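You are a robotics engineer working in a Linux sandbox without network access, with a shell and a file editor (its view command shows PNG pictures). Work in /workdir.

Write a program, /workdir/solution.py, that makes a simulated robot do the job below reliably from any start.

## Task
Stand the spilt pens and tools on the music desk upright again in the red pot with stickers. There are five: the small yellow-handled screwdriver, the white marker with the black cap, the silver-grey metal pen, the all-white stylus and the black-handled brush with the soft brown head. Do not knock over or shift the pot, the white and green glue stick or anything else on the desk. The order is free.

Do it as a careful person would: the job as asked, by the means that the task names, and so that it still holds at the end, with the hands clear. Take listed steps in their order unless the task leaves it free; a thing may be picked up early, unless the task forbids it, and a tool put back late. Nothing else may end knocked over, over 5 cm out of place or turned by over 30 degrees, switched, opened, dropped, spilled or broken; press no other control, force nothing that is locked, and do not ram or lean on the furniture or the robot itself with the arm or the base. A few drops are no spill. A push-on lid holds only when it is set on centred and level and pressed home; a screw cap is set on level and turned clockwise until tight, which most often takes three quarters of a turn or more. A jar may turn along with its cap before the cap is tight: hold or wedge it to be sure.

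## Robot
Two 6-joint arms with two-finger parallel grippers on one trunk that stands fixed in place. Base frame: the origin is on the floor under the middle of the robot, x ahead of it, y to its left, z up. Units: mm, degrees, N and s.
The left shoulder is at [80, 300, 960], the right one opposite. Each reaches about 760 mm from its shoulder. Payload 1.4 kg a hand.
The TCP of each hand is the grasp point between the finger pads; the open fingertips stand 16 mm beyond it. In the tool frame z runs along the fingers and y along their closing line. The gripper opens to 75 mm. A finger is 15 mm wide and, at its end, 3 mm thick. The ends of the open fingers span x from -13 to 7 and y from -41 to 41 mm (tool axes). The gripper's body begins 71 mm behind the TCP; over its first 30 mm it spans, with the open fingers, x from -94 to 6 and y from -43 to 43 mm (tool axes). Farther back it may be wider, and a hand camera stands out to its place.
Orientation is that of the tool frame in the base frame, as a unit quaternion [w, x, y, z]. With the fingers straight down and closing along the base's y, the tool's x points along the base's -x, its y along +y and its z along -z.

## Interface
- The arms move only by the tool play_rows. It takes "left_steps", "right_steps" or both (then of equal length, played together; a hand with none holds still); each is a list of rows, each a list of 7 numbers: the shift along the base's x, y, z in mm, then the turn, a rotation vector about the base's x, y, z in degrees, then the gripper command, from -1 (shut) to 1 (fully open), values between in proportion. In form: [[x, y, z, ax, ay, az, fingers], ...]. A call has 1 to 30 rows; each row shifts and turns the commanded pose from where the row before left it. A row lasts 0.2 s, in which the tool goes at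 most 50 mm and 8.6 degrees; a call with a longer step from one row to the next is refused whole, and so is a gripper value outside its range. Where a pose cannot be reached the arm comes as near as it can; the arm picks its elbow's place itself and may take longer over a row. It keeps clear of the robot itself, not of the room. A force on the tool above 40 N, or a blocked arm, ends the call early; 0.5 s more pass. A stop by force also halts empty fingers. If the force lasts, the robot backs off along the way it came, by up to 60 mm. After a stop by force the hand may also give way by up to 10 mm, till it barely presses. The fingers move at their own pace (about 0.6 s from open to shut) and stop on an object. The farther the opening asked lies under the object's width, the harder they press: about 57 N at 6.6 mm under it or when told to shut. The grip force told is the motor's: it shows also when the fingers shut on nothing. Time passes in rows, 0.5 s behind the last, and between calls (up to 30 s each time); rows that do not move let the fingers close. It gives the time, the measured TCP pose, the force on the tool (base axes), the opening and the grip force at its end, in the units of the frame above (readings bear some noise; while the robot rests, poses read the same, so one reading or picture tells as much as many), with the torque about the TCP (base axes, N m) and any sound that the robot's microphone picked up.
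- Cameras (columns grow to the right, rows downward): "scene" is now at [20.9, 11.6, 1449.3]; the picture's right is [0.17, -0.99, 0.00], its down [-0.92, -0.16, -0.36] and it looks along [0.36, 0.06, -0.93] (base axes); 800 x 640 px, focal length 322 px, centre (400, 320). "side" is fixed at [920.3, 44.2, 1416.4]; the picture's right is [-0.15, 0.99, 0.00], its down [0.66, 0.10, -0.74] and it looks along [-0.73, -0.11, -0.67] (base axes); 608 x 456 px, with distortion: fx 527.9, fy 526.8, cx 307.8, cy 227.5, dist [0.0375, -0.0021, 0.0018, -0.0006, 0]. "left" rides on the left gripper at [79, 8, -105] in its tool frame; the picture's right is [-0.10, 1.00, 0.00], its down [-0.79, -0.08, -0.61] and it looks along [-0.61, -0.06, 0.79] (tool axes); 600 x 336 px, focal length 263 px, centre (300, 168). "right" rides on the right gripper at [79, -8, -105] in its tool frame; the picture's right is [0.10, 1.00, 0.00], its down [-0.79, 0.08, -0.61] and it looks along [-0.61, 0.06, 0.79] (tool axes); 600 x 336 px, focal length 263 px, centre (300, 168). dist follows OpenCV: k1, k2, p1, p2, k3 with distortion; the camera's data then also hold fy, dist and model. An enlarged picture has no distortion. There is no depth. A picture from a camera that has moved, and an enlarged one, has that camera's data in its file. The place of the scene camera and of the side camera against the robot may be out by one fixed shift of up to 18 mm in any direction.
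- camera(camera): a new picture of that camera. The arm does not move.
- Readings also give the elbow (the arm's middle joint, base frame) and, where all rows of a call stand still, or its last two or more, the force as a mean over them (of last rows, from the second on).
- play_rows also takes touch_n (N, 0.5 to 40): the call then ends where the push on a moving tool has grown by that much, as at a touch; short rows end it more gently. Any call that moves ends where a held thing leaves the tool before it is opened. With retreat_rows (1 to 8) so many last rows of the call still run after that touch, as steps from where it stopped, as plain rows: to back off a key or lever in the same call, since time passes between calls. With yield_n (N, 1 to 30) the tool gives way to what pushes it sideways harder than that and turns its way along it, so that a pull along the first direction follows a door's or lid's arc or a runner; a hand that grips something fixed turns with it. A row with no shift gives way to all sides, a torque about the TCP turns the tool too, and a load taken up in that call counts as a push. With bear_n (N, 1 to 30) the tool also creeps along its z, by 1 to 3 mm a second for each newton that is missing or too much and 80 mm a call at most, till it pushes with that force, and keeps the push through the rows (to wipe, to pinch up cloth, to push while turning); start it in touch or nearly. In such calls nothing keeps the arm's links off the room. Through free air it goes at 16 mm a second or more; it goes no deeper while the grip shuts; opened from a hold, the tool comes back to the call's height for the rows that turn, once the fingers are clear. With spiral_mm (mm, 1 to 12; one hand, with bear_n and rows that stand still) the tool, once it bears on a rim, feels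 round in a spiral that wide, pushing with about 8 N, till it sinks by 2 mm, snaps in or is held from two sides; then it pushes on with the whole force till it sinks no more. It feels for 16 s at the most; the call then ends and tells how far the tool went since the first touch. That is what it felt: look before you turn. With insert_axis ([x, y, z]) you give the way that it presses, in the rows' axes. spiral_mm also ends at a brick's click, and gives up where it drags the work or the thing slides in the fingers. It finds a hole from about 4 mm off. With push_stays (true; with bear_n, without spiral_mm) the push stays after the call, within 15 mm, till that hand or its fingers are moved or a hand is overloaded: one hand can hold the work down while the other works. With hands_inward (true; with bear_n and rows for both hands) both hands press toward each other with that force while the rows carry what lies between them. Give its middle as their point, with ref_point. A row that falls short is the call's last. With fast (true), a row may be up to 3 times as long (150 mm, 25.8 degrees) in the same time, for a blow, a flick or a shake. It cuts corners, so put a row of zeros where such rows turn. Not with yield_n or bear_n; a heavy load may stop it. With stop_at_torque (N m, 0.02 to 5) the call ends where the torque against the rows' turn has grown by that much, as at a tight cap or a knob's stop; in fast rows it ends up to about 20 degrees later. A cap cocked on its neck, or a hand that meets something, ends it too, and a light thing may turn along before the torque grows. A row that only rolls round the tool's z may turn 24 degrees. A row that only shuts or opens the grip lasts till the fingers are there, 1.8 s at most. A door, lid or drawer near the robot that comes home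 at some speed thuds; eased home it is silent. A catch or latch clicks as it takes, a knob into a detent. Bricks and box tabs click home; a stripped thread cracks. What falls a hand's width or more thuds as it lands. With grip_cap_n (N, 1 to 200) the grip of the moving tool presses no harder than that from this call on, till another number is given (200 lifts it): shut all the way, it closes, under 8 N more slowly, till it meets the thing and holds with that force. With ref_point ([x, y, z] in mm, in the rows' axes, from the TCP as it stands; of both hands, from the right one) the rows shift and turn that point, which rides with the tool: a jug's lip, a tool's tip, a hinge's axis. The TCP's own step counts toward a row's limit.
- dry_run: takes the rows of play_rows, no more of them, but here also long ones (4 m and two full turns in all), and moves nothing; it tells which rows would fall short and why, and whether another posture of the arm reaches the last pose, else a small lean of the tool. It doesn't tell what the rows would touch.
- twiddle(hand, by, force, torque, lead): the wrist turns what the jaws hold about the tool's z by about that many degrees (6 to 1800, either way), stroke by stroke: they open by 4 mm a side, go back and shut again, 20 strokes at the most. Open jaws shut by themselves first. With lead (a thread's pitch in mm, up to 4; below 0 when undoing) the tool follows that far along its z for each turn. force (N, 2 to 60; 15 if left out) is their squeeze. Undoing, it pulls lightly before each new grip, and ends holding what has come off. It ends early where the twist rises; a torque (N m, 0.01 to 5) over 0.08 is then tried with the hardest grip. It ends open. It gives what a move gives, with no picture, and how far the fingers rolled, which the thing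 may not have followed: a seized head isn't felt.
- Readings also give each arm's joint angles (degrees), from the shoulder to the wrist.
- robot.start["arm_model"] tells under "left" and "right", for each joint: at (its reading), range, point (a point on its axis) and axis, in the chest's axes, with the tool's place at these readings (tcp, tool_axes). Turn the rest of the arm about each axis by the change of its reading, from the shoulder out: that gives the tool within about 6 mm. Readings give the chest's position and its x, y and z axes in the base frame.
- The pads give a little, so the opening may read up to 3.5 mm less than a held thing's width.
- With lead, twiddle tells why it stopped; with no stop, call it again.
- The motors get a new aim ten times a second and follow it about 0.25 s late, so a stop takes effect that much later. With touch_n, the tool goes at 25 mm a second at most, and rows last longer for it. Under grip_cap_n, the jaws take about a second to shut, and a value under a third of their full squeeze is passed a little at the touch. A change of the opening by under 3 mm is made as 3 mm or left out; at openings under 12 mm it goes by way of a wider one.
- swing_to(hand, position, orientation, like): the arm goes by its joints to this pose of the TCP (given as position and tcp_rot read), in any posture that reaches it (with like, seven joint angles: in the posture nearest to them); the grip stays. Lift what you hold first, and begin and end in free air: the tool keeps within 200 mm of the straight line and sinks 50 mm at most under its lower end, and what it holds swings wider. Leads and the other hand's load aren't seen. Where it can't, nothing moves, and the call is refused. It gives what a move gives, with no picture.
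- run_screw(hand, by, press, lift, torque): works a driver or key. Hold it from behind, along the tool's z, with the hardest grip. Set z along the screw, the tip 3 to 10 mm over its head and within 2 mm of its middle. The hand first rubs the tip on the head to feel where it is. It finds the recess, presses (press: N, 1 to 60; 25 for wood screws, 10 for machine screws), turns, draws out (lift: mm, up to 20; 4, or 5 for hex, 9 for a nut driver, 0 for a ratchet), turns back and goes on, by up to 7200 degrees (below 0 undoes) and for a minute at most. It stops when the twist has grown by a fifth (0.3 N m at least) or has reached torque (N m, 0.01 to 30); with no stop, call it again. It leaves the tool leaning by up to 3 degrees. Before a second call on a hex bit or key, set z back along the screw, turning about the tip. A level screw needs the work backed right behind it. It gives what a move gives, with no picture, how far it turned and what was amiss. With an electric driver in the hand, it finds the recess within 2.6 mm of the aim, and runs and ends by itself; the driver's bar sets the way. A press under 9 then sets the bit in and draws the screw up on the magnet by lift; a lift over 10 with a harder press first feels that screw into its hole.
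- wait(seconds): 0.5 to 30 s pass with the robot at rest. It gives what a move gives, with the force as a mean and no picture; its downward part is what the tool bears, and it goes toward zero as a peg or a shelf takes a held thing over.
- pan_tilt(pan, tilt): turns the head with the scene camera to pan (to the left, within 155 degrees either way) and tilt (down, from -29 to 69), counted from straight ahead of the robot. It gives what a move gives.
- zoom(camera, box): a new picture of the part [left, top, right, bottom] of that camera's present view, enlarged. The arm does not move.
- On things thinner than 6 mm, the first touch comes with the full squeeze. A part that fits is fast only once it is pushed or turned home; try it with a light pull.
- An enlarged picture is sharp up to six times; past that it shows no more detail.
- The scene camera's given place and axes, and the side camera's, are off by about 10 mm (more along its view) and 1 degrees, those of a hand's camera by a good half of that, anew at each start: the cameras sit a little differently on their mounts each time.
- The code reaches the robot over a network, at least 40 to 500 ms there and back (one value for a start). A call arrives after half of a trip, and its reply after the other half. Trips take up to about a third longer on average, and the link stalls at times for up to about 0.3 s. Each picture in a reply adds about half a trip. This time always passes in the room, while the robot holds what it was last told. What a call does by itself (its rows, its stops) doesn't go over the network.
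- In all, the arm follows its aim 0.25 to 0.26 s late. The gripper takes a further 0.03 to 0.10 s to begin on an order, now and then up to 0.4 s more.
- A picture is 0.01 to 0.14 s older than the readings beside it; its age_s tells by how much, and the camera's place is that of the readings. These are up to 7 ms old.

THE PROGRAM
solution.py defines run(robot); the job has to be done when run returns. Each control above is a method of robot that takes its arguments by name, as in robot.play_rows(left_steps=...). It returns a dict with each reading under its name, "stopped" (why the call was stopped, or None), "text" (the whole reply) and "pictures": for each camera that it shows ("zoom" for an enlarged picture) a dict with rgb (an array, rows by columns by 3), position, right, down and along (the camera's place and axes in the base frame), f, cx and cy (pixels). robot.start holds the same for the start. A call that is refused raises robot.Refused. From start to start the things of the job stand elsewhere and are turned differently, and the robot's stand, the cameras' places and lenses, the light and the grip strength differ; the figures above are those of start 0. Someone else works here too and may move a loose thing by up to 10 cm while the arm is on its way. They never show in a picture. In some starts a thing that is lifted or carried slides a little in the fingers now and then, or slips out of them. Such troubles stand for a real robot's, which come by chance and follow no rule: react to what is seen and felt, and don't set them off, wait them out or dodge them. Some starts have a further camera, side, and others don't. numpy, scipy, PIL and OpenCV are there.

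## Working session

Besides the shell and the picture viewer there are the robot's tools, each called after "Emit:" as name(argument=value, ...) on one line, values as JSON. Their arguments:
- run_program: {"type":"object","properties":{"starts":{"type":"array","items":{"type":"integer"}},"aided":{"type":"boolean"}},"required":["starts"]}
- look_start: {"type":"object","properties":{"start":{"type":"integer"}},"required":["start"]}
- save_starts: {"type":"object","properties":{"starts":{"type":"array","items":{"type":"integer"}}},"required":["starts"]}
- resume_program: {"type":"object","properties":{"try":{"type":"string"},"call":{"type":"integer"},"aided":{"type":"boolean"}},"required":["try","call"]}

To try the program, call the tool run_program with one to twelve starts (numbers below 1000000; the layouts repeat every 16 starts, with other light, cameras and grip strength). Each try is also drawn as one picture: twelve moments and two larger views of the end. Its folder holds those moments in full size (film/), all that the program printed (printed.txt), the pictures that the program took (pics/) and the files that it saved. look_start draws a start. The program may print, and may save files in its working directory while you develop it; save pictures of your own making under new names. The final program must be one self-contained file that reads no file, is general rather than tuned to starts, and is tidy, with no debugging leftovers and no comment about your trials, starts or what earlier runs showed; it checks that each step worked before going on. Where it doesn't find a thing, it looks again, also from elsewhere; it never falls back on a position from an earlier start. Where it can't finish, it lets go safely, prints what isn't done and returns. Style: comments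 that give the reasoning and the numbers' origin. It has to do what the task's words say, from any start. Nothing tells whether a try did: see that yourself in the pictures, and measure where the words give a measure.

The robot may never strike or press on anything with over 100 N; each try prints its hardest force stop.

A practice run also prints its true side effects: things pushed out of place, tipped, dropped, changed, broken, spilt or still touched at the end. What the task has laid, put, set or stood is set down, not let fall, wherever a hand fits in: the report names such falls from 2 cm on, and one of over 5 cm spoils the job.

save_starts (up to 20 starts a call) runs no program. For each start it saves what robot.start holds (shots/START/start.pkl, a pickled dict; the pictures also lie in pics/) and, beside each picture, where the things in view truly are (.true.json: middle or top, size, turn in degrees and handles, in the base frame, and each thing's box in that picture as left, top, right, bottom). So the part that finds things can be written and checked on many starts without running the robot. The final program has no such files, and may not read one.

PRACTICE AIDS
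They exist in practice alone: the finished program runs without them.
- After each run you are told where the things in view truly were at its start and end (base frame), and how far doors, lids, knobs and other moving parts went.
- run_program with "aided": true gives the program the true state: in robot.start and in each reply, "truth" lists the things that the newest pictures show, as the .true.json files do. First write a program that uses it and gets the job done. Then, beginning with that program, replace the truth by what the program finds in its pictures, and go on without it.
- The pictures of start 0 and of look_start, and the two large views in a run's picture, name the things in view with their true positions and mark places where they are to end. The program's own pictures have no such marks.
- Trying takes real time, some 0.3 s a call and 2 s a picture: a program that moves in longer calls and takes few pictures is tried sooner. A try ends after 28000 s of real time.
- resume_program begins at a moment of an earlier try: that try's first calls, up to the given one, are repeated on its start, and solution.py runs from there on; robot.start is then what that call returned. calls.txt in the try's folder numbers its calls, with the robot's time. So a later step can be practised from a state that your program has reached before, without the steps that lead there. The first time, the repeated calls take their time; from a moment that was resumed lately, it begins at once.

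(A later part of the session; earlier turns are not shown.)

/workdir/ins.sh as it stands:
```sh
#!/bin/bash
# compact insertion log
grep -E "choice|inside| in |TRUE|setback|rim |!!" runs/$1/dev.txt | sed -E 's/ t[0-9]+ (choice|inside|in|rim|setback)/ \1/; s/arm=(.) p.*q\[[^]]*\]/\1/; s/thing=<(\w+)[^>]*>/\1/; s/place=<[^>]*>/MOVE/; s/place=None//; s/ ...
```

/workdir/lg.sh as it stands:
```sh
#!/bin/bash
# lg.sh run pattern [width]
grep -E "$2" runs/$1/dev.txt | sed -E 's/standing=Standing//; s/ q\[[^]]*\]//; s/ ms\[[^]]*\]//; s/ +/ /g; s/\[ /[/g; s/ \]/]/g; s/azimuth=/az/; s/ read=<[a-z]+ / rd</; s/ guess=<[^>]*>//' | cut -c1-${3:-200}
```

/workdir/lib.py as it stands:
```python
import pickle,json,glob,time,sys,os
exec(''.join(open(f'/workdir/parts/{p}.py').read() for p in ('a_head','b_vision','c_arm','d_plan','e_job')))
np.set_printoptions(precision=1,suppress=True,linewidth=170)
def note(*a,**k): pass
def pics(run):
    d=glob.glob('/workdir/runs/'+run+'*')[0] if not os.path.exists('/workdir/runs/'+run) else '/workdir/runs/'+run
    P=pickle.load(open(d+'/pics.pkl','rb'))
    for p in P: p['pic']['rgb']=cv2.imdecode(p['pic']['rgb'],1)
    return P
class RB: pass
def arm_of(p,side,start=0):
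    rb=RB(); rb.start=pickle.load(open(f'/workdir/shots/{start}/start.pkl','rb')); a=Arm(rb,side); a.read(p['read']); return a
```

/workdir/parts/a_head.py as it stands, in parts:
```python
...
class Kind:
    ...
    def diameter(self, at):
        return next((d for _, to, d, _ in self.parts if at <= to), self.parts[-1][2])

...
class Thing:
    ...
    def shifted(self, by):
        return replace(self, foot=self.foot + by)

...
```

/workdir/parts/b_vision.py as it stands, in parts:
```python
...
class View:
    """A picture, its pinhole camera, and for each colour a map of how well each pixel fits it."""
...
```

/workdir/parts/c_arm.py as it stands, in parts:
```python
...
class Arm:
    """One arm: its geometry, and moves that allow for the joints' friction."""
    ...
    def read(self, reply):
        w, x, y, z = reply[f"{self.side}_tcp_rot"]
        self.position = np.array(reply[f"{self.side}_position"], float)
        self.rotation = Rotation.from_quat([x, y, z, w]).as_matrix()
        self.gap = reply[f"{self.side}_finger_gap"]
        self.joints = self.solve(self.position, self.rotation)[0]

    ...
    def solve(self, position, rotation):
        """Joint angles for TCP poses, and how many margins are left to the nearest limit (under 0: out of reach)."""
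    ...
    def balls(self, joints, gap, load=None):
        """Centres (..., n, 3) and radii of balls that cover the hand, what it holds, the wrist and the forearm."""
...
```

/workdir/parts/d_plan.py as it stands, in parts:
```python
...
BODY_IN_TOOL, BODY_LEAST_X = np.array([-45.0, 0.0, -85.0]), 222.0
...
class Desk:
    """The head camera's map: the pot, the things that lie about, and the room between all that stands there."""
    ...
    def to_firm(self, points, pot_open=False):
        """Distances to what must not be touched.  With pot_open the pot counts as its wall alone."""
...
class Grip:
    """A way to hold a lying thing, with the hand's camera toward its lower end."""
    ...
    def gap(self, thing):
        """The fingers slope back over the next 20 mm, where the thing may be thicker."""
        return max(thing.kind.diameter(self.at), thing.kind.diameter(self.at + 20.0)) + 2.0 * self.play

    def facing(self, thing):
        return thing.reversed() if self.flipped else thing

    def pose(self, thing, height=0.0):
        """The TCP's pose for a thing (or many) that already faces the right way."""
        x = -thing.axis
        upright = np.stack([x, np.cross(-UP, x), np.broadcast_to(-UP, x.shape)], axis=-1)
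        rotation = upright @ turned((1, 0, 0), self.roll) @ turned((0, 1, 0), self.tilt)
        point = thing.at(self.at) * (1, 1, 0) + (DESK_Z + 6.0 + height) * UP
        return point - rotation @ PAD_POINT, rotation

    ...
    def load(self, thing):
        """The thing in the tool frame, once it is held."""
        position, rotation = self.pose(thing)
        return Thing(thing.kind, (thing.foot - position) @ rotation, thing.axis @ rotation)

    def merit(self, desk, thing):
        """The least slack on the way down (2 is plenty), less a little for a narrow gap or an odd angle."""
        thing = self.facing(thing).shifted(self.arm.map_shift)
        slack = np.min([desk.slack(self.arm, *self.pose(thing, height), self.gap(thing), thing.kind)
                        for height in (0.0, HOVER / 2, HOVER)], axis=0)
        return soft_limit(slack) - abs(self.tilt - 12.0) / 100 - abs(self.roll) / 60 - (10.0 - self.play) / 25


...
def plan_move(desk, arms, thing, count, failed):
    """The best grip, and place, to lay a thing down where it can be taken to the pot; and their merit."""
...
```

Emit:
run_program(starts=[3,6,7,9,10,11], aided=true)

```text
start 3: the program ran to its end; ended at 435 s after 247 calls; force stops 0; side effects: none; picture: runs/016_start3/film.png
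truly, at the start (base frame, mm): make-up brush middle [491.0, 29.0, 766.0], turned -169.0 degrees; pen pot middle [381.0, -112.0, 805.0], turned 158.0 degrees; small screwdriver middle [245.0, -140.0, 756.0], turned -90.0 degrees; fine marker middle [270.0, 60.0, 756.0], turned -90.0 degrees; steel pen middle [247.0, 35.0, 755.0], turned -90.0 degrees; stylus middle [243.0, -17.0, 754.0], turned -90.0 degrees; keypad slash key middle [352.0, 311.0, 777.0], slid to -0.0 (shut 0.0, open 4.0); keypad star key middle [352.0, 293.0, 777.0], slid to -0.0 (shut 0.0, open 4.0); keypad number-lock key middle [352.0, 330.0, 777.0], slid to -0.0 (shut 0.0, open 4.0); keypad minus key middle [352.0, 274.0, 777.0], slid to -0.0 (shut 0.0, open 4.0); pause key middle [379.0, 354.0, 777.0], slid to -0.0 (shut 0.0, open 4.0); keypad eight key middle [333.0, 312.0, 777.0], slid to -0.0 (shut 0.0, open 4.0); keypad nine key middle [333.0, 293.0, 777.0], slid to -0.0 (shut 0.0, open 4.0); page-up key middle [352.0, 354.0, 777.0], slid to -0.0 (shut 0.0, open 4.0); keypad seven key middle [333.0, 331.0, 777.0], slid to -0.0 (shut 0.0, open 4.0); scroll key middle [379.0, 373.0, 777.0], slid to -0.0 (shut 0.0, open 4.0)
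truly, at the end (base frame, mm): make-up brush middle [384.0, -108.0, 836.0], turned -33.0 degrees; pen pot middle [381.0, -112.0, 805.0], turned 158.0 degrees; small screwdriver middle [245.0, -140.0, 756.0], turned -90.0 degrees; fine marker middle [389.0, -118.0, 817.0], turned -68.0 degrees; steel pen middle [398.0, -106.0, 822.0], turned -67.0 degrees; stylus middle [384.0, -127.0, 813.0], turned -44.0 degrees; keypad star key middle [352.0, 293.0, 777.0], slid to -0.0 (shut 0.0, open 4.0); keypad slash key middle [352.0, 311.0, 777.0], slid to -0.0 (shut 0.0, open 4.0); keypad minus key middle [352.0, 274.0, 777.0], slid to -0.0 (shut 0.0, open 4.0); keypad number-lock key middle [352.0, 330.0, 777.0], slid to -0.0 (shut 0.0, open 4.0); pause key middle [379.0, 354.0, 777.0], slid to -0.0 (shut 0.0, open 4.0); keypad nine key middle [333.0, 293.0, 777.0], slid to -0.0 (shut 0.0, open 4.0); keypad eight key middle [333.0, 312.0, 777.0], slid to -0.0 (shut 0.0, open 4.0); page-up key middle [352.0, 354.0, 777.0], slid to -0.0 (shut 0.0, open 4.0); keypad seven key middle [333.0, 331.0, 777.0], slid to -0.0 (shut 0.0, open 4.0); scroll key middle [379.0, 373.0, 777.0], slid to -0.0 (shut 0.0, open 4.0)
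truly, parts that move: keypad slash key slides from 0 (shut) to 4 (open) mm: -0 at the start, -0 to -0 on the way, -0 at the end; keypad star key slides from 0 (shut) to 4 (open) mm: -0 at the start, -0 to -0 on the way, -0 at the end; keypad number-lock key slides from 0 (shut) to 4 (open) mm: -0 at the start, -0 to -0 on the way, -0 at the end; keypad minus key slides from 0 (shut) to 4 (open) mm: -0 at the start, -0 to -0 on the way, -0 at the end; pause key slides from 0 (shut) to 4 (open) mm: -0 at the start, -0 to -0 on the way, -0 at the end; keypad eight key slides from 0 (shut) to 4 (open) mm: -0 at the start, -0 to -0 on the way, -0 at the end; keypad nine key slides from 0 (shut) to 4 (open) mm: -0 at the start, -0 to -0 on the way, -0 at the end; page-up key slides from 0 (shut) to 4 (open) mm: -0 at the start, -0 to -0 on the way, -0 at the end
brush: the left hand's camera does not bear out the map
brush: the fingers missed it
Giving up: no hand has room to take what is left
Not in the pot: screwdriver

start 6: the program ran to its end; ended at 447 s after 315 calls; force stops 0; side effects: none; picture: runs/016_start6/film.png
truly, at the start (base frame, mm): make-up brush middle [525.0, 85.0, 766.0], turned 170.0 degrees; pen pot middle [565.0, -102.0, 805.0], turned 83.0 degrees; small screwdriver middle [295.0, -90.0, 756.0], turned -90.0 degrees; fine marker middle [320.0, 110.0, 756.0], turned -90.0 degrees; steel pen middle [297.0, 85.0, 755.0], turned -90.0 degrees; stylus middle [293.0, 33.0, 754.0], turned -90.0 degrees; keypad minus key middle [402.0, 324.0, 777.0], slid to -0.0 (shut 0.0, open 4.0); mouse main button middle [394.0, 285.0, 776.0], slid to -0.0 (shut 0.0, open 1.0); keypad plus key middle [373.0, 324.0, 777.0], slid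 to -0.0 (shut 0.0, open 4.0); mouse wheel middle [398.0, 269.0, 776.0], turned to -0.0 degrees (shut 0.0, open 360.0); keypad star key middle [402.0, 343.0, 777.0], slid to -0.0 (shut 0.0, open 4.0); keypad nine key middle [383.0, 343.0, 777.0], slid to -0.0 (shut 0.0, open 4.0); keypad six key middle [364.0, 343.0, 777.0], slid to -0.0 (shut 0.0, open 4.0); mouse menu button middle [402.0, 253.0, 776.0], slid to -0.0 (shut 0.0, open 1.0); keypad slash key middle [402.0, 361.0, 777.0], slid to -0.0 (shut 0.0, open 4.0); keypad eight key middle [383.0, 362.0, 777.0], slid to -0.0 (shut 0.0, open 4.0)
truly, at the end (base frame, mm): make-up brush middle [571.0, -106.0, 837.0], turned 34.0 degrees; pen pot middle [567.0, -99.0, 805.0], turned 81.0 degrees; small screwdriver middle [568.0, -92.0, 810.0], turned -64.0 degrees; fine marker middle [568.0, -77.0, 819.0], turned -174.0 degrees; steel pen middle [588.0, -100.0, 824.0], turned -68.0 degrees; stylus middle [576.0, -77.0, 816.0], turned -147.0 degrees; keypad minus key middle [402.0, 324.0, 777.0], slid to -0.0 (shut 0.0, open 4.0); mouse main button middle [394.0, 285.0, 776.0], slid to -0.0 (shut 0.0, open 1.0); keypad plus key middle [373.0, 324.0, 777.0], slid to -0.0 (shut 0.0, open 4.0); mouse wheel middle [398.0, 269.0, 776.0], turned to -0.0 degrees (shut 0.0, open 360.0); keypad star key middle [402.0, 343.0, 777.0], slid to -0.0 (shut 0.0, open 4.0); keypad nine key middle [383.0, 343.0, 777.0], slid to -0.0 (shut 0.0, open 4.0); keypad six key middle [364.0, 343.0, 777.0], slid to -0.0 (shut 0.0, open 4.0); mouse menu button middle [402.0, 253.0, 776.0], slid to -0.0 (shut 0.0, open 1.0); keypad slash key middle [402.0, 361.0, 777.0], slid to -0.0 (shut 0.0, open 4.0); keypad eight key middle [383.0,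 362.0, 777.0], slid to -0.0 (shut 0.0, open 4.0)
truly, parts that move: keypad minus key slides from 0 (shut) to 4 (open) mm: -0 at the start, -0 to -0 on the way, -0 at the end; mouse main button slides from 0 (shut) to 1 (open) mm: -0 at the start, -0 to -0 on the way, -0 at the end; keypad plus key slides from 0 (shut) to 4 (open) mm: -0 at the start, -0 to -0 on the way, -0 at the end; mouse wheel turns from 0 (shut) to 360 (open) degrees: -0 at the start, -0 to -0 on the way, -0 at the end; keypad star key slides from 0 (shut) to 4 (open) mm: -0 at the start, -0 to -0 on the way, -0 at the end; keypad nine key slides from 0 (shut) to 4 (open) mm: -0 at the start, -0 to -0 on the way, -0 at the end; keypad six key slides from 0 (shut) to 4 (open) mm: -0 at the start, -0 to -0 on the way, -0 at the end; mouse menu button slides from 0 (shut) to 1 (open) mm: -0 at the start, -0 to -0 on the way, -0 at the end
marker: it is no longer under the fingers
metal pen: the left arm stopped: stopped in row 8 (left hand): the held thing left the tool; the commanded pose is now the measured one
All five stand in the pot.

start 7: the program ran to its end; ended at 469 s after 301 calls; force stops 0; side effects: none; picture: runs/016_start7/film.png
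truly, at the start (base frame, mm): make-up brush middle [435.0, 101.0, 766.0], turned 91.0 degrees; pen pot middle [535.0, -67.0, 805.0], turned 22.0 degrees; small screwdriver middle [295.0, -90.0, 756.0], turned -90.0 degrees; fine marker middle [320.0, 110.0, 756.0], turned -90.0 degrees; steel pen middle [297.0, 85.0, 755.0], turned -90.0 degrees; stylus middle [293.0, 33.0, 754.0], turned -90.0 degrees; mouse main button middle [394.0, 285.0, 776.0], slid to -0.0 (shut 0.0, open 1.0); keypad minus key middle [402.0, 324.0, 777.0], slid to -0.0 (shut 0.0, open 4.0); mouse wheel middle [398.0, 269.0, 776.0], turned to -0.0 degrees (shut 0.0, open 360.0); keypad plus key middle [373.0, 324.0, 777.0], slid to -0.0 (shut 0.0, open 4.0); keypad star key middle [402.0, 343.0, 777.0], slid to -0.0 (shut 0.0, open 4.0); mouse menu button middle [402.0, 253.0, 776.0], slid to -0.0 (shut 0.0, open 1.0); keypad nine key middle [383.0, 343.0, 777.0], slid to -0.0 (shut 0.0, open 4.0); keypad six key middle [364.0, 343.0, 777.0], slid to -0.0 (shut 0.0, open 4.0); keypad slash key middle [402.0, 361.0, 777.0], slid to -0.0 (shut 0.0, open 4.0); keypad eight key middle [383.0, 362.0, 777.0], slid to -0.0 (shut 0.0, open 4.0)
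truly, at the end (base frame, mm): make-up brush middle [540.0, -94.0, 838.0], turned 2.0 degrees; pen pot middle [535.0, -68.0, 805.0], turned 23.0 degrees; small screwdriver middle [536.0, -67.0, 810.0], turned -97.0 degrees; fine marker middle [526.0, -86.0, 819.0], turned -143.0 degrees; steel pen middle [552.0, -54.0, 822.0], turned -153.0 degrees; stylus middle [543.0, -59.0, 812.0], turned -135.0 degrees; mouse main button middle [394.0, 285.0, 776.0], slid to -0.0 (shut 0.0, open 1.0); keypad minus key middle [402.0, 324.0, 777.0], slid to -0.0 (shut 0.0, open 4.0); mouse wheel middle [398.0, 269.0, 776.0], turned to -0.0 degrees (shut 0.0, open 360.0); keypad plus key middle [373.0, 324.0, 777.0], slid to -0.0 (shut 0.0, open 4.0); mouse menu button middle [402.0, 253.0, 776.0], slid to -0.0 (shut 0.0, open 1.0); keypad star key middle [402.0, 343.0, 777.0], slid to -0.0 (shut 0.0, open 4.0); keypad nine key middle [383.0, 343.0, 777.0], slid to -0.0 (shut 0.0, open 4.0); keypad six key middle [364.0, 343.0, 777.0], slid to -0.0 (shut 0.0, open 4.0); keypad slash key middle [402.0, 361.0, 777.0], slid to -0.0 (shut 0.0, open 4.0); keypad eight key middle [383.0, 362.0, 777.0], slid to -0.0 (shut 0.0, open 4.0)
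truly, parts that move: mouse main button slides from 0 (shut) to 1 (open) mm: -0 at the start, -0 to -0 on the way, -0 at the end; keypad minus key slides from 0 (shut) to 4 (open) mm: -0 at the start, -0 to -0 on the way, -0 at the end; mouse wheel turns from 0 (shut) to 360 (open) degrees: -0 at the start, -0 to -0 on the way, -0 at the end; keypad plus key slides from 0 (shut) to 4 (open) mm: -0 at the start, -0 to -0 on the way, -0 at the end; keypad star key slides from 0 (shut) to 4 (open) mm: -0 at the start, -0 to -0 on the way, -0 at the end; mouse menu button slides from 0 (shut) to 1 (open) mm: -0 at the start, -0 to -0 on the way, -0 at the end; keypad nine key slides from 0 (shut) to 4 (open) mm: -0 at the start, -0 to -0 on the way, -0 at the end; keypad six key slides from 0 (shut) to 4 (open) mm: -0 at the start, -0 to -0 on the way, -0 at the end
screwdriver: it is no longer under the fingers
All five stand in the pot.

start 9: the program ran to its end; ended at 390 s after 292 calls; force stops 0; side effects: none; picture: runs/016_start9/film.png
truly, at the start (base frame, mm): make-up brush middle [487.0, 105.0, 766.0], turned 151.0 degrees; pen pot middle [482.0, -48.0, 805.0], turned -75.0 degrees; small screwdriver middle [295.0, -40.0, 756.0], turned -90.0 degrees; fine marker middle [320.0, 160.0, 756.0], turned -90.0 degrees; steel pen middle [297.0, 135.0, 755.0], turned -90.0 degrees; stylus middle [293.0, 83.0, 754.0], turned -90.0 degrees; mouse menu button middle [402.0, 303.0, 776.0], slid to -0.0 (shut 0.0, open 1.0); mouse wheel middle [398.0, 319.0, 776.0], turned to -0.0 degrees (shut 0.0, open 360.0); mouse main button middle [394.0, 335.0, 776.0], slid to -0.0 (shut 0.0, open 1.0); computer mouse middle [367.0, 311.0, 772.0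], turned -76.0 degrees; keypad minus key middle [402.0, 374.0, 777.0], slid to -0.0 (shut 0.0, open 4.0); keypad plus key middle [373.0, 374.0, 777.0], slid to -0.0 (shut 0.0, open 4.0); keypad star key middle [402.0, 393.0, 777.0], slid to -0.0 (shut 0.0, open 4.0); keypad nine key middle [383.0, 393.0, 777.0], slid to -0.0 (shut 0.0, open 4.0); keypad enter key middle [335.0, 374.0, 777.0], slid to -0.0 (shut 0.0, open 4.0); keypad six key middle [364.0, 393.0, 777.0], slid to -0.0 (shut 0.0, open 4.0)
truly, at the end (base frame, mm): make-up brush middle [498.0, -67.0, 836.0], turned 18.0 degrees; pen pot middle [486.0, -50.0, 805.0], turned -73.0 degrees; small screwdriver middle [505.0, -62.0, 814.0], turned -60.0 degrees; fine marker middle [488.0, -23.0, 822.0], turned 79.0 degrees; steel pen middle [495.0, -48.0, 819.0], turned -125.0 degrees; stylus middle [484.0, -37.0, 812.0], turned -156.0 degrees; mouse menu button middle [402.0, 303.0, 776.0], slid to -0.0 (shut 0.0, open 1.0); mouse wheel middle [398.0, 319.0, 776.0], turned to -0.0 degrees (shut 0.0, open 360.0); mouse main button middle [394.0, 335.0, 776.0], slid to -0.0 (shut 0.0, open 1.0); computer mouse middle [367.0, 311.0, 772.0], turned -76.0 degrees; keypad minus key middle [402.0, 374.0, 777.0], slid to -0.0 (shut 0.0, open 4.0); keypad plus key middle [373.0, 374.0, 777.0], slid to -0.0 (shut 0.0, open 4.0); keypad star key middle [402.0, 393.0, 777.0], slid to -0.0 (shut 0.0, open 4.0); keypad nine key middle [383.0, 393.0, 777.0], slid to -0.0 (shut 0.0, open 4.0); keypad enter key middle [335.0, 374.0, 777.0], slid to -0.0 (shut 0.0, open 4.0); keypad six key middle [364.0, 393.0, 777.0], slid to -0.0 (shut 0.0, open 4.0)
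truly, parts that move: mouse menu button slides from 0 (shut) to 1 (open) mm: -0 at the start, -0 to -0 on the way, -0 at the end; mouse wheel turns from 0 (shut) to 360 (open) degrees: -0 at the start, -0 to -0 on the way, -0 at the end; mouse main button slides from 0 (shut) to 1 (open) mm: -0 at the start, -0 to -0 on the way, -0 at the end; keypad minus key slides from 0 (shut) to 4 (open) mm: -0 at the start, -0 to -0 on the way, -0 at the end; keypad plus key slides from 0 (shut) to 4 (open) mm: -0 at the start, -0 to -0 on the way, -0 at the end; keypad star key slides from 0 (shut) to 4 (open) mm: -0 at the start, -0 to -0 on the way, -0 at the end; keypad nine key slides from 0 (shut) to 4 (open) mm: -0 at the start, -0 to -0 on the way, -0 at the end; keypad enter key slides from 0 (shut) to 4 (open) mm: -0 at the start, -0 to -0 on the way, -0 at the end
All five stand in the pot.

start 10: the program ran to its end; ended at 452 s after 341 calls; force stops 0; side effects: none; picture: runs/016_start10/film.png
truly, at the start (base frame, mm): make-up brush middle [477.0, 61.0, 766.0], turned 172.0 degrees; pen pot middle [460.0, -94.0, 805.0], turned -56.0 degrees; small screwdriver middle [295.0, -90.0, 756.0], turned -90.0 degrees; fine marker middle [320.0, 110.0, 756.0], turned -90.0 degrees; steel pen middle [297.0, 85.0, 755.0], turned -90.0 degrees; stylus middle [293.0, 33.0, 754.0], turned -90.0 degrees; mouse main button middle [394.0, 285.0, 776.0], slid to -0.0 (shut 0.0, open 1.0); keypad minus key middle [402.0, 324.0, 777.0], slid to -0.0 (shut 0.0, open 4.0); mouse wheel middle [398.0, 269.0, 776.0], turned to -0.0 degrees (shut 0.0, open 360.0); keypad plus key middle [373.0, 324.0, 777.0], slid to -0.0 (shut 0.0, open 4.0); mouse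 menu button middle [402.0, 253.0, 776.0], slid to -0.0 (shut 0.0, open 1.0); keypad star key middle [402.0, 343.0, 777.0], slid to -0.0 (shut 0.0, open 4.0); keypad nine key middle [383.0, 343.0, 777.0], slid to -0.0 (shut 0.0, open 4.0); keypad six key middle [364.0, 343.0, 777.0], slid to -0.0 (shut 0.0, open 4.0); keypad slash key middle [402.0, 361.0, 777.0], slid to -0.0 (shut 0.0, open 4.0); keypad eight key middle [383.0, 362.0, 777.0], slid to -0.0 (shut 0.0, open 4.0)
truly, at the end (base frame, mm): make-up brush middle [462.0, -100.0, 836.0], turned 2.0 degrees; pen pot middle [463.0, -94.0, 805.0], turned -57.0 degrees; small screwdriver middle [465.0, -88.0, 810.0], turned -108.0 degrees; fine marker middle [466.0, -73.0, 819.0], turned 150.0 degrees; steel pen middle [477.0, -102.0, 822.0], turned -31.0 degrees; stylus middle [475.0, -74.0, 815.0], turned -59.0 degrees; mouse main button middle [394.0, 285.0, 776.0], slid to -0.0 (shut 0.0, open 1.0); keypad minus key middle [402.0, 324.0, 777.0], slid to -0.0 (shut 0.0, open 4.0); mouse wheel middle [398.0, 269.0, 776.0], turned to -0.0 degrees (shut 0.0, open 360.0); keypad plus key middle [373.0, 324.0, 777.0], slid to -0.0 (shut 0.0, open 4.0); mouse menu button middle [402.0, 253.0, 776.0], slid to -0.0 (shut 0.0, open 1.0); keypad star key middle [402.0, 343.0, 777.0], slid to -0.0 (shut 0.0, open 4.0); keypad nine key middle [383.0, 343.0, 777.0], slid to -0.0 (shut 0.0, open 4.0); keypad six key middle [364.0, 343.0, 777.0], slid to -0.0 (shut 0.0, open 4.0); keypad slash key middle [402.0, 361.0, 777.0], slid to -0.0 (shut 0.0, open 4.0); keypad eight key middle [383.0, 362.0, 777.0], slid to -0.0 (shut 0.0, open 4.0)
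truly, parts that move: mouse main button slides from 0 (shut) to 1 (open) mm: -0 at the start, -0 to -0 on the way, -0 at the end; keypad minus key slides from 0 (shut) to 4 (open) mm: -0 at the start, -0 to -0 on the way, -0 at the end; mouse wheel turns from 0 (shut) to 360 (open) degrees: -0 at the start, -0 to -0 on the way, -0 at the end; keypad plus key slides from 0 (shut) to 4 (open) mm: -0 at the start, -0 to -0 on the way, -0 at the end; mouse menu button slides from 0 (shut) to 1 (open) mm: -0 at the start, -0 to -0 on the way, -0 at the end; keypad star key slides from 0 (shut) to 4 (open) mm: -0 at the start, -0 to -0 on the way, -0 at the end; keypad nine key slides from 0 (shut) to 4 (open) mm: -0 at the start, -0 to -0 on the way, -0 at the end; keypad six key slides from 0 (shut) to 4 (open) mm: -0 at the start, -0 to -0 on the way, -0 at the end
All five stand in the pot.

start 11: the program ran to its end; ended at 376 s after 254 calls; force stops 0; side effects: none; picture: runs/016_start11/film.png
truly, at the start (base frame, mm): make-up brush middle [531.0, 126.0, 766.0], turned 3.0 degrees; pen pot middle [496.0, -1.0, 805.0], turned -141.0 degrees; small screwdriver middle [295.0, -40.0, 756.0], turned -90.0 degrees; fine marker middle [320.0, 160.0, 756.0], turned -90.0 degrees; steel pen middle [297.0, 135.0, 755.0], turned -90.0 degrees; stylus middle [293.0, 83.0, 754.0], turned -90.0 degrees; mouse menu button middle [402.0, 303.0, 776.0], slid to -0.0 (shut 0.0, open 1.0); mouse wheel middle [398.0, 319.0, 776.0], turned to -0.0 degrees (shut 0.0, open 360.0); mouse main button middle [394.0, 335.0, 776.0], slid to -0.0 (shut 0.0, open 1.0); computer mouse middle [367.0, 311.0, 772.0], turned -76.0 degrees; keypad minus key middle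 [402.0, 374.0, 777.0], slid to -0.0 (shut 0.0, open 4.0); keypad plus key middle [373.0, 374.0, 777.0], slid to -0.0 (shut 0.0, open 4.0); keypad star key middle [402.0, 393.0, 777.0], slid to -0.0 (shut 0.0, open 4.0); keypad nine key middle [383.0, 393.0, 777.0], slid to -0.0 (shut 0.0, open 4.0); keypad enter key middle [335.0, 374.0, 777.0], slid to -0.0 (shut 0.0, open 4.0); keypad six key middle [364.0, 393.0, 777.0], slid to -0.0 (shut 0.0, open 4.0)
truly, at the end (base frame, mm): make-up brush middle [512.0, -23.0, 838.0], turned 25.0 degrees; pen pot middle [504.0, -6.0, 805.0], turned -137.0 degrees; small screwdriver middle [505.0, -4.0, 810.0], turned -9.0 degrees; fine marker middle [524.0, -31.0, 824.0], turned -123.0 degrees; steel pen middle [515.0, 15.0, 823.0], turned -144.0 degrees; stylus middle [510.0, 6.0, 813.0], turned -95.0 degrees; mouse menu button middle [402.0, 303.0, 776.0], slid to -0.0 (shut 0.0, open 1.0); mouse wheel middle [398.0, 319.0, 776.0], turned to -0.0 degrees (shut 0.0, open 360.0); mouse main button middle [394.0, 335.0, 776.0], slid to -0.0 (shut 0.0, open 1.0); computer mouse middle [367.0, 311.0, 772.0], turned -76.0 degrees; keypad minus key middle [402.0, 374.0, 777.0], slid to -0.0 (shut 0.0, open 4.0); keypad plus key middle [373.0, 374.0, 777.0], slid to -0.0 (shut 0.0, open 4.0); keypad star key middle [402.0, 393.0, 777.0], slid to -0.0 (shut 0.0, open 4.0); keypad nine key middle [383.0, 393.0, 777.0], slid to -0.0 (shut 0.0, open 4.0); keypad enter key middle [335.0, 374.0, 777.0], slid to -0.0 (shut 0.0, open 4.0); keypad six key middle [364.0, 393.0, 777.0], slid to -0.0 (shut 0.0, open 4.0)
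truly, parts that move: mouse menu button slides from 0 (shut) to 1 (open) mm: -0 at the start, -0 to -0 on the way, -0 at the end; mouse wheel turns from 0 (shut) to 360 (open) degrees: -0 at the start, -0 to -0 on the way, -0 at the end; mouse main button slides from 0 (shut) to 1 (open) mm: -0 at the start, -0 to -0 on the way, -0 at the end; keypad minus key slides from 0 (shut) to 4 (open) mm: -0 at the start, -0 to -0 on the way, -0 at the end; keypad plus key slides from 0 (shut) to 4 (open) mm: -0 at the start, -0 to -0 on the way, -0 at the end; keypad star key slides from 0 (shut) to 4 (open) mm: -0 at the start, -0 to -0 on the way, -0 at the end; keypad nine key slides from 0 (shut) to 4 (open) mm: -0 at the start, -0 to -0 on the way, -0 at the end; keypad enter key slides from 0 (shut) to 4 (open) mm: -0 at the start, -0 to -0 on the way, -0 at the end
All five stand in the pot.
```

```bash
cd /workdir && cat > t20.py <<'E'
exec(open('lib.py').read())
np.set_printoptions(precision=0,suppress=True,linewidth=170)
run,n,name=sys.argv[1],int(sys.argv[2]),sys.argv[3]
P=pics(run)
rb=RB(); rb.start=pickle.load(open(f'shots/3/start.pkl','rb'))
arms=[Arm(rb,'right'),Arm(rb,'left')]
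p=[q for q in P if q['n']==n][0]
desk=Desk(View(p['pic']),set(),n>5)
t=[t for t in desk.lying if t.kind.name.startswith(name)][0]
print(t.foot,t.bearing,desk.pot)
for ms in ((0,0,0),(0,20,0),(10,8,0)):
  for a in arms: a.map_shift=np.array(ms,float)
  length=t.kind.length
  holds=[s for s in np.arange(22.0, length - 10.0, 6.0) if 8.5 < t.kind.diameter(s) < 20.0]
  grips=[Grip(arm, flipped, length - at if flipped else at, tilt, roll, play) for arm, flipped, at, tilt, roll, play in product(arms, (False, True), holds, (-40,-25.0, -10.0, 0.0, 10.0, 20.0,30,40), (0.0, -8.0, 8.0,-16,16), (10.0,))]
  m=np.array([g.merit(desk,t) for g in grips])
  for i in np.argsort(-m)[:6]:
    g=grips[i]; th=g.facing(t).shifted(g.arm.map_shift); o=''
    for h in (0,35,70):
        pos,rot=g.pose(th,h); j,sp=g.arm.solve(pos,rot); c,r=g.arm.balls(j,g.gap(th)); pts=c-g.arm.map_shift
        f=desk.to_firm(pts)-r
        o+=f' | sp{sp:.1f} body{(pos+rot@BODY_IN_TOOL)[0]:.0f} firm{f.min():.0f}({f.argmin()})'
    print(ms,g.arm.side[0],g.flipped,g.at,g.tilt,g.roll,f'{m[i]:.2f}',o,j)
  print(plan_move(desk,arms,t,0,[])[2])
E
python3 t20.py 016_start3 3 screw; python3 mont.py 016_start3 1 -w 700
```

```text
[ 172. -147.  756.] -0.06383492755104557 [ 377. -118.    0.]
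(0, 0, 0) l True 12.0 10.0 0.0 0.54  | sp1.0 body230 firm15(44) | sp1.0 body230 firm35(40) | sp1.0 body230 firm37(0) [-71.  51.  67.  59.   9. 110.]
(0, 0, 0) l True 12.0 10.0 -8.0 0.41  | sp1.0 body230 firm13(44) | sp1.0 body230 firm35(40) | sp1.0 body230 firm37(4) [-70.  43.  81.  45.   7. 110.]
(0, 0, 0) l True 12.0 10.0 8.0 0.40  | sp1.2 body230 firm14(44) | sp1.2 body230 firm35(40) | sp1.2 body230 firm37(0) [-72.  61.  49.  75.  12. 109.]
(0, 0, 0) l True 12.0 10.0 -16 0.27  | sp0.9 body230 firm9(44) | sp0.9 body230 firm35(40) | sp0.9 body230 firm37(4) [-69.  38.  93.  31.   4. 111.]
(0, 0, 0) l True 18.0 10.0 0.0 0.14  | sp1.1 body224 firm15(44) | sp1.1 body224 firm29(40) | sp1.1 body224 firm36(40) [-71.  50.  68.  58.   9. 109.]
(0, 0, 0) l True 18.0 10.0 -8.0 0.01  | sp1.1 body224 firm13(44) | sp1.1 body224 firm29(40) | sp1.1 body224 firm36(40) [-70.  43.  82.  44.   7. 110.]
-inf
(0, 20, 0) l True 12.0 10.0 0.0 0.54  | sp0.9 body230 firm15(44) | sp0.9 body230 firm35(40) | sp0.9 body230 firm37(0) [-70.  46.  76.  55.   9. 110.]
(0, 20, 0) l True 12.0 10.0 -8.0 0.41  | sp0.9 body230 firm13(44) | sp0.9 body230 firm35(40) | sp0.9 body230 firm37(4) [-69.  39.  88.  42.   6. 111.]
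(0, 20, 0) l True 12.0 10.0 8.0 0.40  | sp1.1 body230 firm14(44) | sp1.1 body230 firm35(40) | sp1.1 body230 firm37(0) [-71.  54.  61.  69.  12. 109.]
(0, 20, 0) l True 12.0 10.0 -16 0.27  | sp0.8 body230 firm9(44) | sp0.8 body230 firm35(40) | sp0.8 body230 firm37(4) [-68.  34.  99.  29.   3. 112.]
(0, 20, 0) l True 12.0 10.0 16 0.21  | sp1.2 body230 firm19(44) | sp1.2 body230 firm35(40) | sp0.5 body230 firm37(0) [-72.  66.  40.  86.  14. 108.]
(0, 20, 0) l True 18.0 10.0 0.0 0.14  | sp1.0 body224 firm15(44) | sp1.0 body224 firm29(40) | sp1.0 body224 firm36(40) [-71.  46.  76.  55.   9. 110.]
-inf
(10, 8, 0) l True 12.0 10.0 0.0 0.84  | sp0.9 body240 firm15(44) | sp0.9 body240 firm35(40) | sp0.9 body240 firm37(0) [-69.  50.  69.  58.   9. 111.]
(10, 8, 0) l True 18.0 10.0 0.0 0.80  | sp0.9 body234 firm15(44) | sp0.9 body234 firm29(40) | sp0.9 body234 firm36(40) [-70.  49.  70.  57.   9. 110.]
(10, 8, 0) l True 12.0 10.0 8.0 0.80  | sp1.0 body240 firm14(44) | sp1.0 body240 firm35(40) | sp1.0 body240 firm37(0) [-70.  59.  52.  73.  12. 110.]
(10, 8, 0) l True 18.0 10.0 -8.0 0.67  | sp0.9 body234 firm13(44) | sp0.9 body234 firm29(40) | sp0.9 body234 firm36(40) [-69.  42.  83.  43.   6. 111.]
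(10, 8, 0) l True 18.0 10.0 8.0 0.67  | sp1.1 body234 firm15(44) | sp1.1 body234 firm29(40) | sp1.1 body234 firm36(40) [-71.  58.  54.  72.  12. 109.]
(10, 8, 0) l True 12.0 10.0 -8.0 0.62  | sp0.8 body240 firm13(44) | sp0.8 body240 firm35(40) | sp0.8 body240 firm37(4) [-68.  43.  83.  44.   6. 112.]
0.4053869695597724
```

View /workdir/v.png

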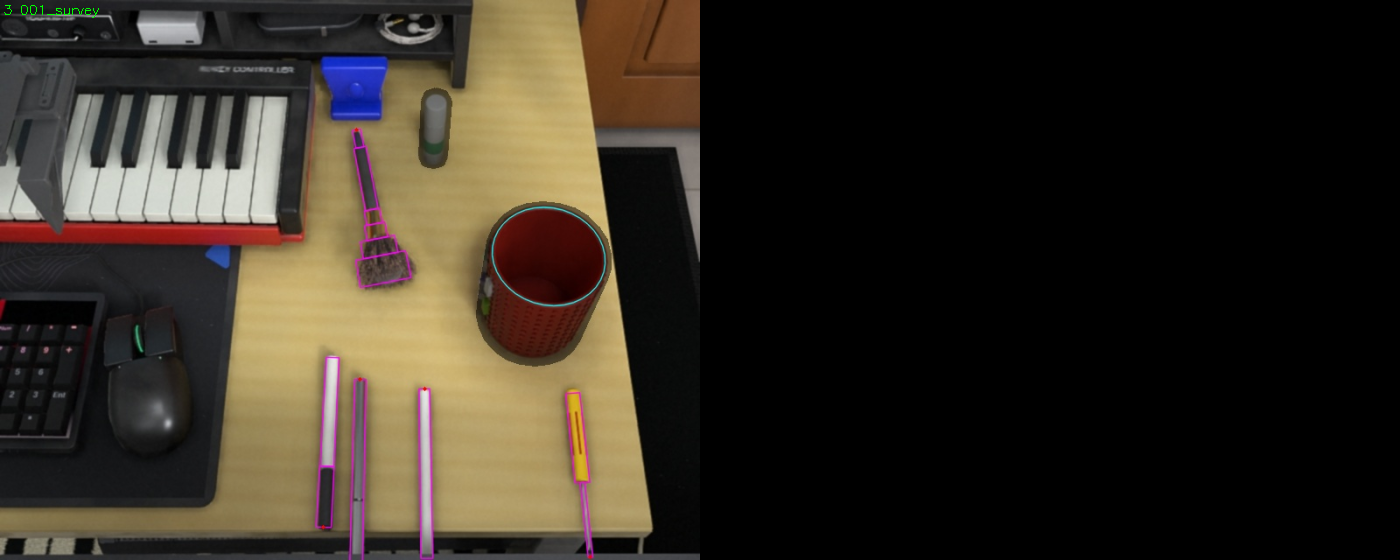

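```bash
cd /workdir && for s in 11 9 6; do ./ins.sh 016_start$s 620 | sed -E 's/#[0-9]+ rim d[0-9]+ best=\[[^]]*\] //g'; done; ./lg.sh 016_start3 "camera|shifts|setback|choice|gripped" 170 | tail -22; grep -h -o "aside=[0-9.]*" runs/016*/dev.txt | cut -d= -f2 | tr '\n' ' '
```

```text
 POT 496,-1 |
#4 choice screw <r f0 at116 a-10 r0 p10> merit=0.81 | screw 2,9 t15 f893 | screw 22,7 t14 f893 | screw 6,2 t14 f781 |fit=0.84 |#39 inside error=[-6.1 2. 0.] over=18.45 sag=11.67 r | screw -1,4 t14 f764 |#43 in d010 r short=12.85 place=0  | screw 1,-1 t32 f751 |
#49 choice stylu <l f1 at119 a10 r8 p10> merit=1.10 | stylu 1,-6 t16 f889 | stylu 25,1 t16 f890 | stylu 9,11 t16 f773 |fit=0.84 |#84 inside error=[-8.9 2.7 0.] over=11.87 sag=17.77 l | stylu 0,16 t16 f761 |#88 in d021 l short=6.27 place=1  | screw 1,-3 t32 f751; stylu 14,11 t26 f752 |
#94 choice marke <l f0 at123 a10 r0 p6> merit=0.94 | marke 7,-4 t17 f900 | marke 15,-3 t17 f902 | screw 2,3 t32 f752; marke 4,-1 t17 f783 |fit=0.75 |#128 inside error=[-5.4 2. 0.] over=24.07 sag=18.96 l | screw 3,6 t32 f752; marke -5,1 t17 f759 |#133 in d031 l short=5.67 place=2  | marke 6,-11 t31 f753 |
#139 choice metal <l f1 at126 a10 r0 p10> merit=1.20 | pen 0,-3 t12 f903 | pen 17,7 t12 f905 | pen 2,19 t12 f779 |fit=0.74 |#173 inside error=[2.1 3.3 0.] over=14.43 sag=18.88 l | pen 0,22 t12 f763 |#177 in d041 l short=3.83 place=3  | screw 2,4 t32 f752; pen 15,19 t25 f753; stylu 14,11 t26 f752 |
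#183 choice brush <l f0 at58 a-10 r0 p10> MOVE merit=0.81 | brush -76,106 t83 f812 |
#209 choice brush <l f0 at112 a20 r0 p10> merit=0.99 | brush 1,-13 t15 f895 | brush 21,2 t14 f900 | brush 9,2 t14 f795; marke 13,-17 t24 f753 |fit=0.60 |#240 inside error=[14. -14.5 0.] over=39.67 sag=19.57 l | brush 14,-11 t13 f763; POT 502,-7; screw 2,4 t33 f752; marke 24,-21 t8 f754; pen 14,20 t25 f753; stylu 10,12 t28 f752 |#248 in d056 l short=15.47 place=4 touched=True | brush 8,-17 t23 f751; POT 504,-6; marke 20,-25 t5 f754; pen 11,21 t25 f753; stylu 6,12 t31 f752 |

 POT 482,-48 |
#4 choice screw <r f0 at116 a-10 r0 p10> merit=0.67 | screw -11,-4 t20 f913 | screw 8,2 t20 f913 | screw -6,-2 t20 f804 |fit=0.93 |#39 inside error=[8.3 0.1 0.] over=38.44 sag=-5.72 r | screw -4,-2 t20 f764 |#46 in d010 r short=9.14 place=0  | screw 1,0 t33 f751 |
#52 choice stylu <l f0 at119 a20 r0 p10> merit=1.17 | stylu 8,-11 t6 f893 | stylu 8,8 t6 f898 | stylu 7,3 t6 f898 | stylu -10,8 t6 f777 |fit=0.66 |#90 inside error=[14.8 -8.9 0.] over=17.08 sag=13.25 l | screw 3,-12 t31 f751; stylu 1,-1 t6 f761 |#95 in d022 l short=6.78 place=1  | stylu 5,8 t33 f751 |
#101 choice metal <l f0 at126 a10 r0 p6> merit=0.87 | pen 27,-22 t25 f905 | pen 4,-1 t6 f906 | pen 3,-3 t7 f905 | pen -10,-3 t6 f774 |fit=0.58 |#138 inside error=[15. -14.4 0.] over=17.42 sag=11.64 l | screw 15,-21 t23 f752; pen 2,-15 t6 f755 |#142 in d033 l short=4.92 place=2  | pen 15,-8 t19 f753 |
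#148 choice marke <l f0 at46 a10 r0 p10> MOVE merit=1.05 | marke -112,153 t90 f818 |
#176 choice marke <r f1 at123 a10 r0 p10> merit=1.21 | marke -6,-3 t12 f902 | marke 6,-1 t12 f902 | marke -1,5 t12 f781; stylu 4,4 t33 f751 |fit=0.85 |#210 inside error=[2.4 0.7 0.] over=23.97 sag=-7.19 r | marke -2,8 t12 f756; stylu 3,2 t33 f751 |#215 in d048 r short=6.17 place=3  | marke 2,8 t21 f753 |
#221 choice brush <l f1 at55 a0 r0 p10> MOVE merit=0.82 | brush -89,188 t88 f815 |
#248 choice brush <l f0 at112 a20 r0 p10> merit=0.97 | brush 6,-4 t6 f889 | brush 19,2 t5 f894 | brush 8,0 t4 f796; POT 484,-50; screw 14,-24 t20 f752; marke 6,17 t20 f753; pen 17,-11 t28 f753; stylu 2,6 t33 f752 |fit=0.58 |#279 inside error=[6.9 -16.1 0.] over=43.21 sag=14.79 l | brush 10,-16 t6 f753; screw 21,-14 t23 f752; marke 7,27 t19 f753; pen 11,-2 t32 f753; stylu 0,12 t32 f752 |#286 in d063 l short=5.11 place=4  | brush 12,-17 t29 f752; POT 486,-50; screw 19,-12 t25 f751; marke 2,27 t20 f753; pen 9,2 t33 f753 |

 POT 565,-102 |
#4 choice screw <r f0 at116 a10 r0 p10> merit=1.15 | screw 1,1 t16 f894 | screw 22,2 t15 f899 | screw 4,-3 t16 f781 |fit=0.82 |#39 inside error=[-14.5 0.7 0.] over=19.30 sag=11.68 r | screw -12,-3 t15 f762 |#43 in d010 r short=5.60 place=0  | screw 1,0 t33 f751 |
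#49 choice stylu <r f0 at119 a10 r-8 p10> merit=1.21 | stylu -1,9 t16 f905 | stylu 12,2 t15 f904 | stylu 0,4 t15 f783 |fit=0.81 |#81 inside error=[-13.9 1.1 0.] over=19.86 sag=10.93 r | POT 564,-102; stylu -15,6 t15 f765 |#86 in d020 r short=7.66 place=1  | screw 2,-3 t33 f751; stylu 3,15 t31 f752 |
#92 choice marke <l f0 at123 a10 r0 p6> merit=0.92 |#101 setback trouble=it is no longer under the fingers l |
#107 choice metal <l f1 at126 a10 r0 p10> merit=1.26 | !! play_rows stopped in row 8 (left hand): the held thing left the tool; the commanded pose is now the measured one [] |#122 setback trouble=the left arm stopped: stopped in row 8 (left hand): the held thing left the tool; the commanded pose is now the measured one l |
#128 choice metal <r f0 at126 a0 r-8 p10> merit=1.15 | pen 0,9 t17 f901 | pen 25,0 t17 f903 | screw 1,0 t33 f751; pen 4,-7 t17 f772 |fit=0.86 |#161 inside error=[-6. -0.9 0.] over=11.45 sag=11.65 r | pen -4,-10 t17 f758 |#164 in d039 r short=3.55 place=2  | screw 1,2 t33 f751; pen 11,-11 t30 f753 |
#170 choice marke <l f0 at58 a10 r-8 p6> MOVE merit=0.57 | marke -192,173 t90 f815 |
#197 choice marke <r f1 at123 a10 r0 p10> merit=1.23 | marke -2,11 t13 f900 | marke 24,4 t13 f901 | POT 567,-100; screw 1,-2 t33 f751; marke 5,4 t13 f780; pen 10,-13 t30 f753; stylu 8,19 t29 f751 |fit=0.80 |#229 inside error=[-5.1 6.9 0.] over=22.14 sag=11.65 r | POT 567,-99; marke -2,8 t13 f757; stylu 11,18 t28 f752 |#234 in d054 r short=4.84 place=3  | marke 2,9 t26 f753 |
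#240 choice brush <l f1 at67 a-10 r0 p10> MOVE merit=0.70 | brush -123,158 t89 f813 |
#267 choice brush <r f0 at112 a20 r0 p10> merit=0.97 | brush -1,7 t16 f897 | brush 16,4 t14 f905 | brush 2,-6 t17 f795 |fit=0.75 |#302 inside error=[13.4 5.7 0.] over=40.29 sag=9.95 r | brush 8,-4 t17 f754; screw 1,7 t32 f751; marke 1,22 t26 f753; pen 21,-1 t22 f753; stylu 9,22 t25 f752 |#309 in d071 r short=5.19 place=4  | brush 4,-7 t24 f750 |

#7 t20 camera best=[2.7 1.9] fit=0.95
#7 t20 shifts shift=[-3. 30. 0.] support=1.95
#20 t38 gripped arm=r p[316.9 74.4 773.3] gap9.4 desk_z=6.48 aside=3.19
#49 t80 choice thing=<metal foot[167.5 30. 755.] b0.5 z0.00> grip=<r f0 at126 a10 r0 p10> place=None merit=1.31
#62 t106 gripped arm=r p[294.2 48.1 771.7] gap8.3 desk_z=5.98 aside=1.07
#93 t150 choice thing=<stylu foot[171.7 -21.8 754.5] b-0.4 z0.00> grip=<r f0 at119 a10 r8 p10> place=None merit=0.93
#106 t178 gripped arm=r p[287.6 -4.2 771.6] gap7.0 desk_z=5.78 aside=0.20
#136 t221 choice thing=<brush foot[573.5 40.8 762.] b-169.9 z0.00> grip=<l f1 at55 a-25 r0 p10> place=<brush foot[434.9 -43.2 762.] b150.0 z0.00> merit=0.78
#139 t238 camera best=[2.2 0.9] fit=0.90
#139 t238 shifts shift=[18. 18. 0.] support=0.25
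#141 t242 camera best=[2.1 0.2] fit=0.92
#141 t242 shifts shift=[18. 21. 0.] support=0.10
#143 t246 camera best=[2.7 0.2] fit=0.75
#143 t246 shifts shift=[15. 18. 0.] support=0.11
#143 t246 setback trouble=the left hand's camera does not bear out the map arm=l p[319. -59.5 912.] gap0.0
#149 t256 choice thing=<brush foot[573.5 40.8 762.] b-169.9 z0.00> grip=<r f1 at55 a-25 r0 p10> place=<brush foot[434.9 -43.2 762.] b150.0 z0.00> merit=0.78
#162 t284 gripped arm=r p[472.3 39.6 775.1] gap14.2 desk_z=10.66 aside=2.99
#162 t284 setback trouble=the fingers missed it arm=r p[472.3 39.6 775.1] gap14.2
#168 t294 choice thing=<brush foot[573.5 42.1 762.] b-169.7 z0.00> grip=<r f1 at79 a-25 r0 p10> place=<brush foot[394.9 -23.2 762.] b150.0 z0.00> merit=0.71
#183 t324 gripped arm=r p[486.9 44.5 775.5] gap13.0 desk_z=10.96 aside=2.09
#195 t345 choice thing=<brush foot[391. -17.3 762.] b145.0 z0.00> grip=<r f0 at112 a10 r8 p10> place=None merit=0.89
#213 t376 gripped arm=r p[291.1 74.9 774.6] gap21.2 desk_z=7.88 aside=2.30
0.45 0.23 1.08 2.10 0.65 0.55 0.53 3.60 0.43 0.73 1.80 0.99 0.16 1.97 3.19 1.07 0.20 2.99 2.09 2.30 1.13 1.18 0.41 3.22 1.31 4.02 0.42 2.87 0.08 1.20 0.49 3.30 1.97 5.33 4.63 4.90 0.22 1.09 0.35 4.93 1.35 1.06 
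```

```bash
cd /workdir && python3 - <<'E'
exec(open('lib.py').read())
P=pics('016_start11')
for p in P:
    if p.get('tag')=='rim':
        for t in p['truth']:
            if t['centre'][2]>790 and t['name'] in ("pen pot", "make-up brush", "small screwdriver", "fine marker", "steel pen", "stylus") and (p['n']<60 or p['n']>230): print(p['n'],{k:v for k,v in t.items() if k not in('box',)})
E
```

```text
39 {'name': 'pen pot', 'centre': [496.0, -1.0, 805.0], 'size': [90.0, 88.0, 110.0], 'yaw': -141.0, 'tilt': 0, 'foot_top_z': [750.0, 860.0]}
39 {'name': 'small screwdriver', 'centre': [502.0, 1.0, 846.0], 'size': [12.0, 12.0, 130.0], 'yaw': -45.0, 'tilt': 166, 'foot_top_z': [781.0, 911.0]}
240 {'name': 'make-up brush', 'centre': [505.0, 1.0, 884.0], 'size': [173.0, 31.0, 31.0], 'yaw': 32.0, 'tilt': 76, 'foot_top_z': [795.0, 973.0]}
240 {'name': 'pen pot', 'centre': [496.0, -1.0, 805.0], 'size': [90.0, 88.0, 110.0], 'yaw': -141.0, 'tilt': 0, 'foot_top_z': [750.0, 860.0]}
240 {'name': 'small screwdriver', 'centre': [498.0, 3.0, 810.0], 'size': [12.0, 12.0, 130.0], 'yaw': -14.0, 'tilt': 148, 'foot_top_z': [752.0, 868.0]}
240 {'name': 'fine marker', 'centre': [509.0, -18.0, 820.0], 'size': [12.0, 12.0, 140.0], 'yaw': -123.0, 'tilt': 156, 'foot_top_z': [753.0, 888.0]}
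240 {'name': 'steel pen', 'centre': [511.0, 18.0, 823.0], 'size': [10.0, 10.0, 147.0], 'yaw': -149.0, 'tilt': 155, 'foot_top_z': [753.0, 893.0]}
240 {'name': 'stylus', 'centre': [510.0, 10.0, 815.0], 'size': [9.0, 9.0, 135.0], 'yaw': -103.0, 'tilt': 154, 'foot_top_z': [752.0, 878.0]}
```

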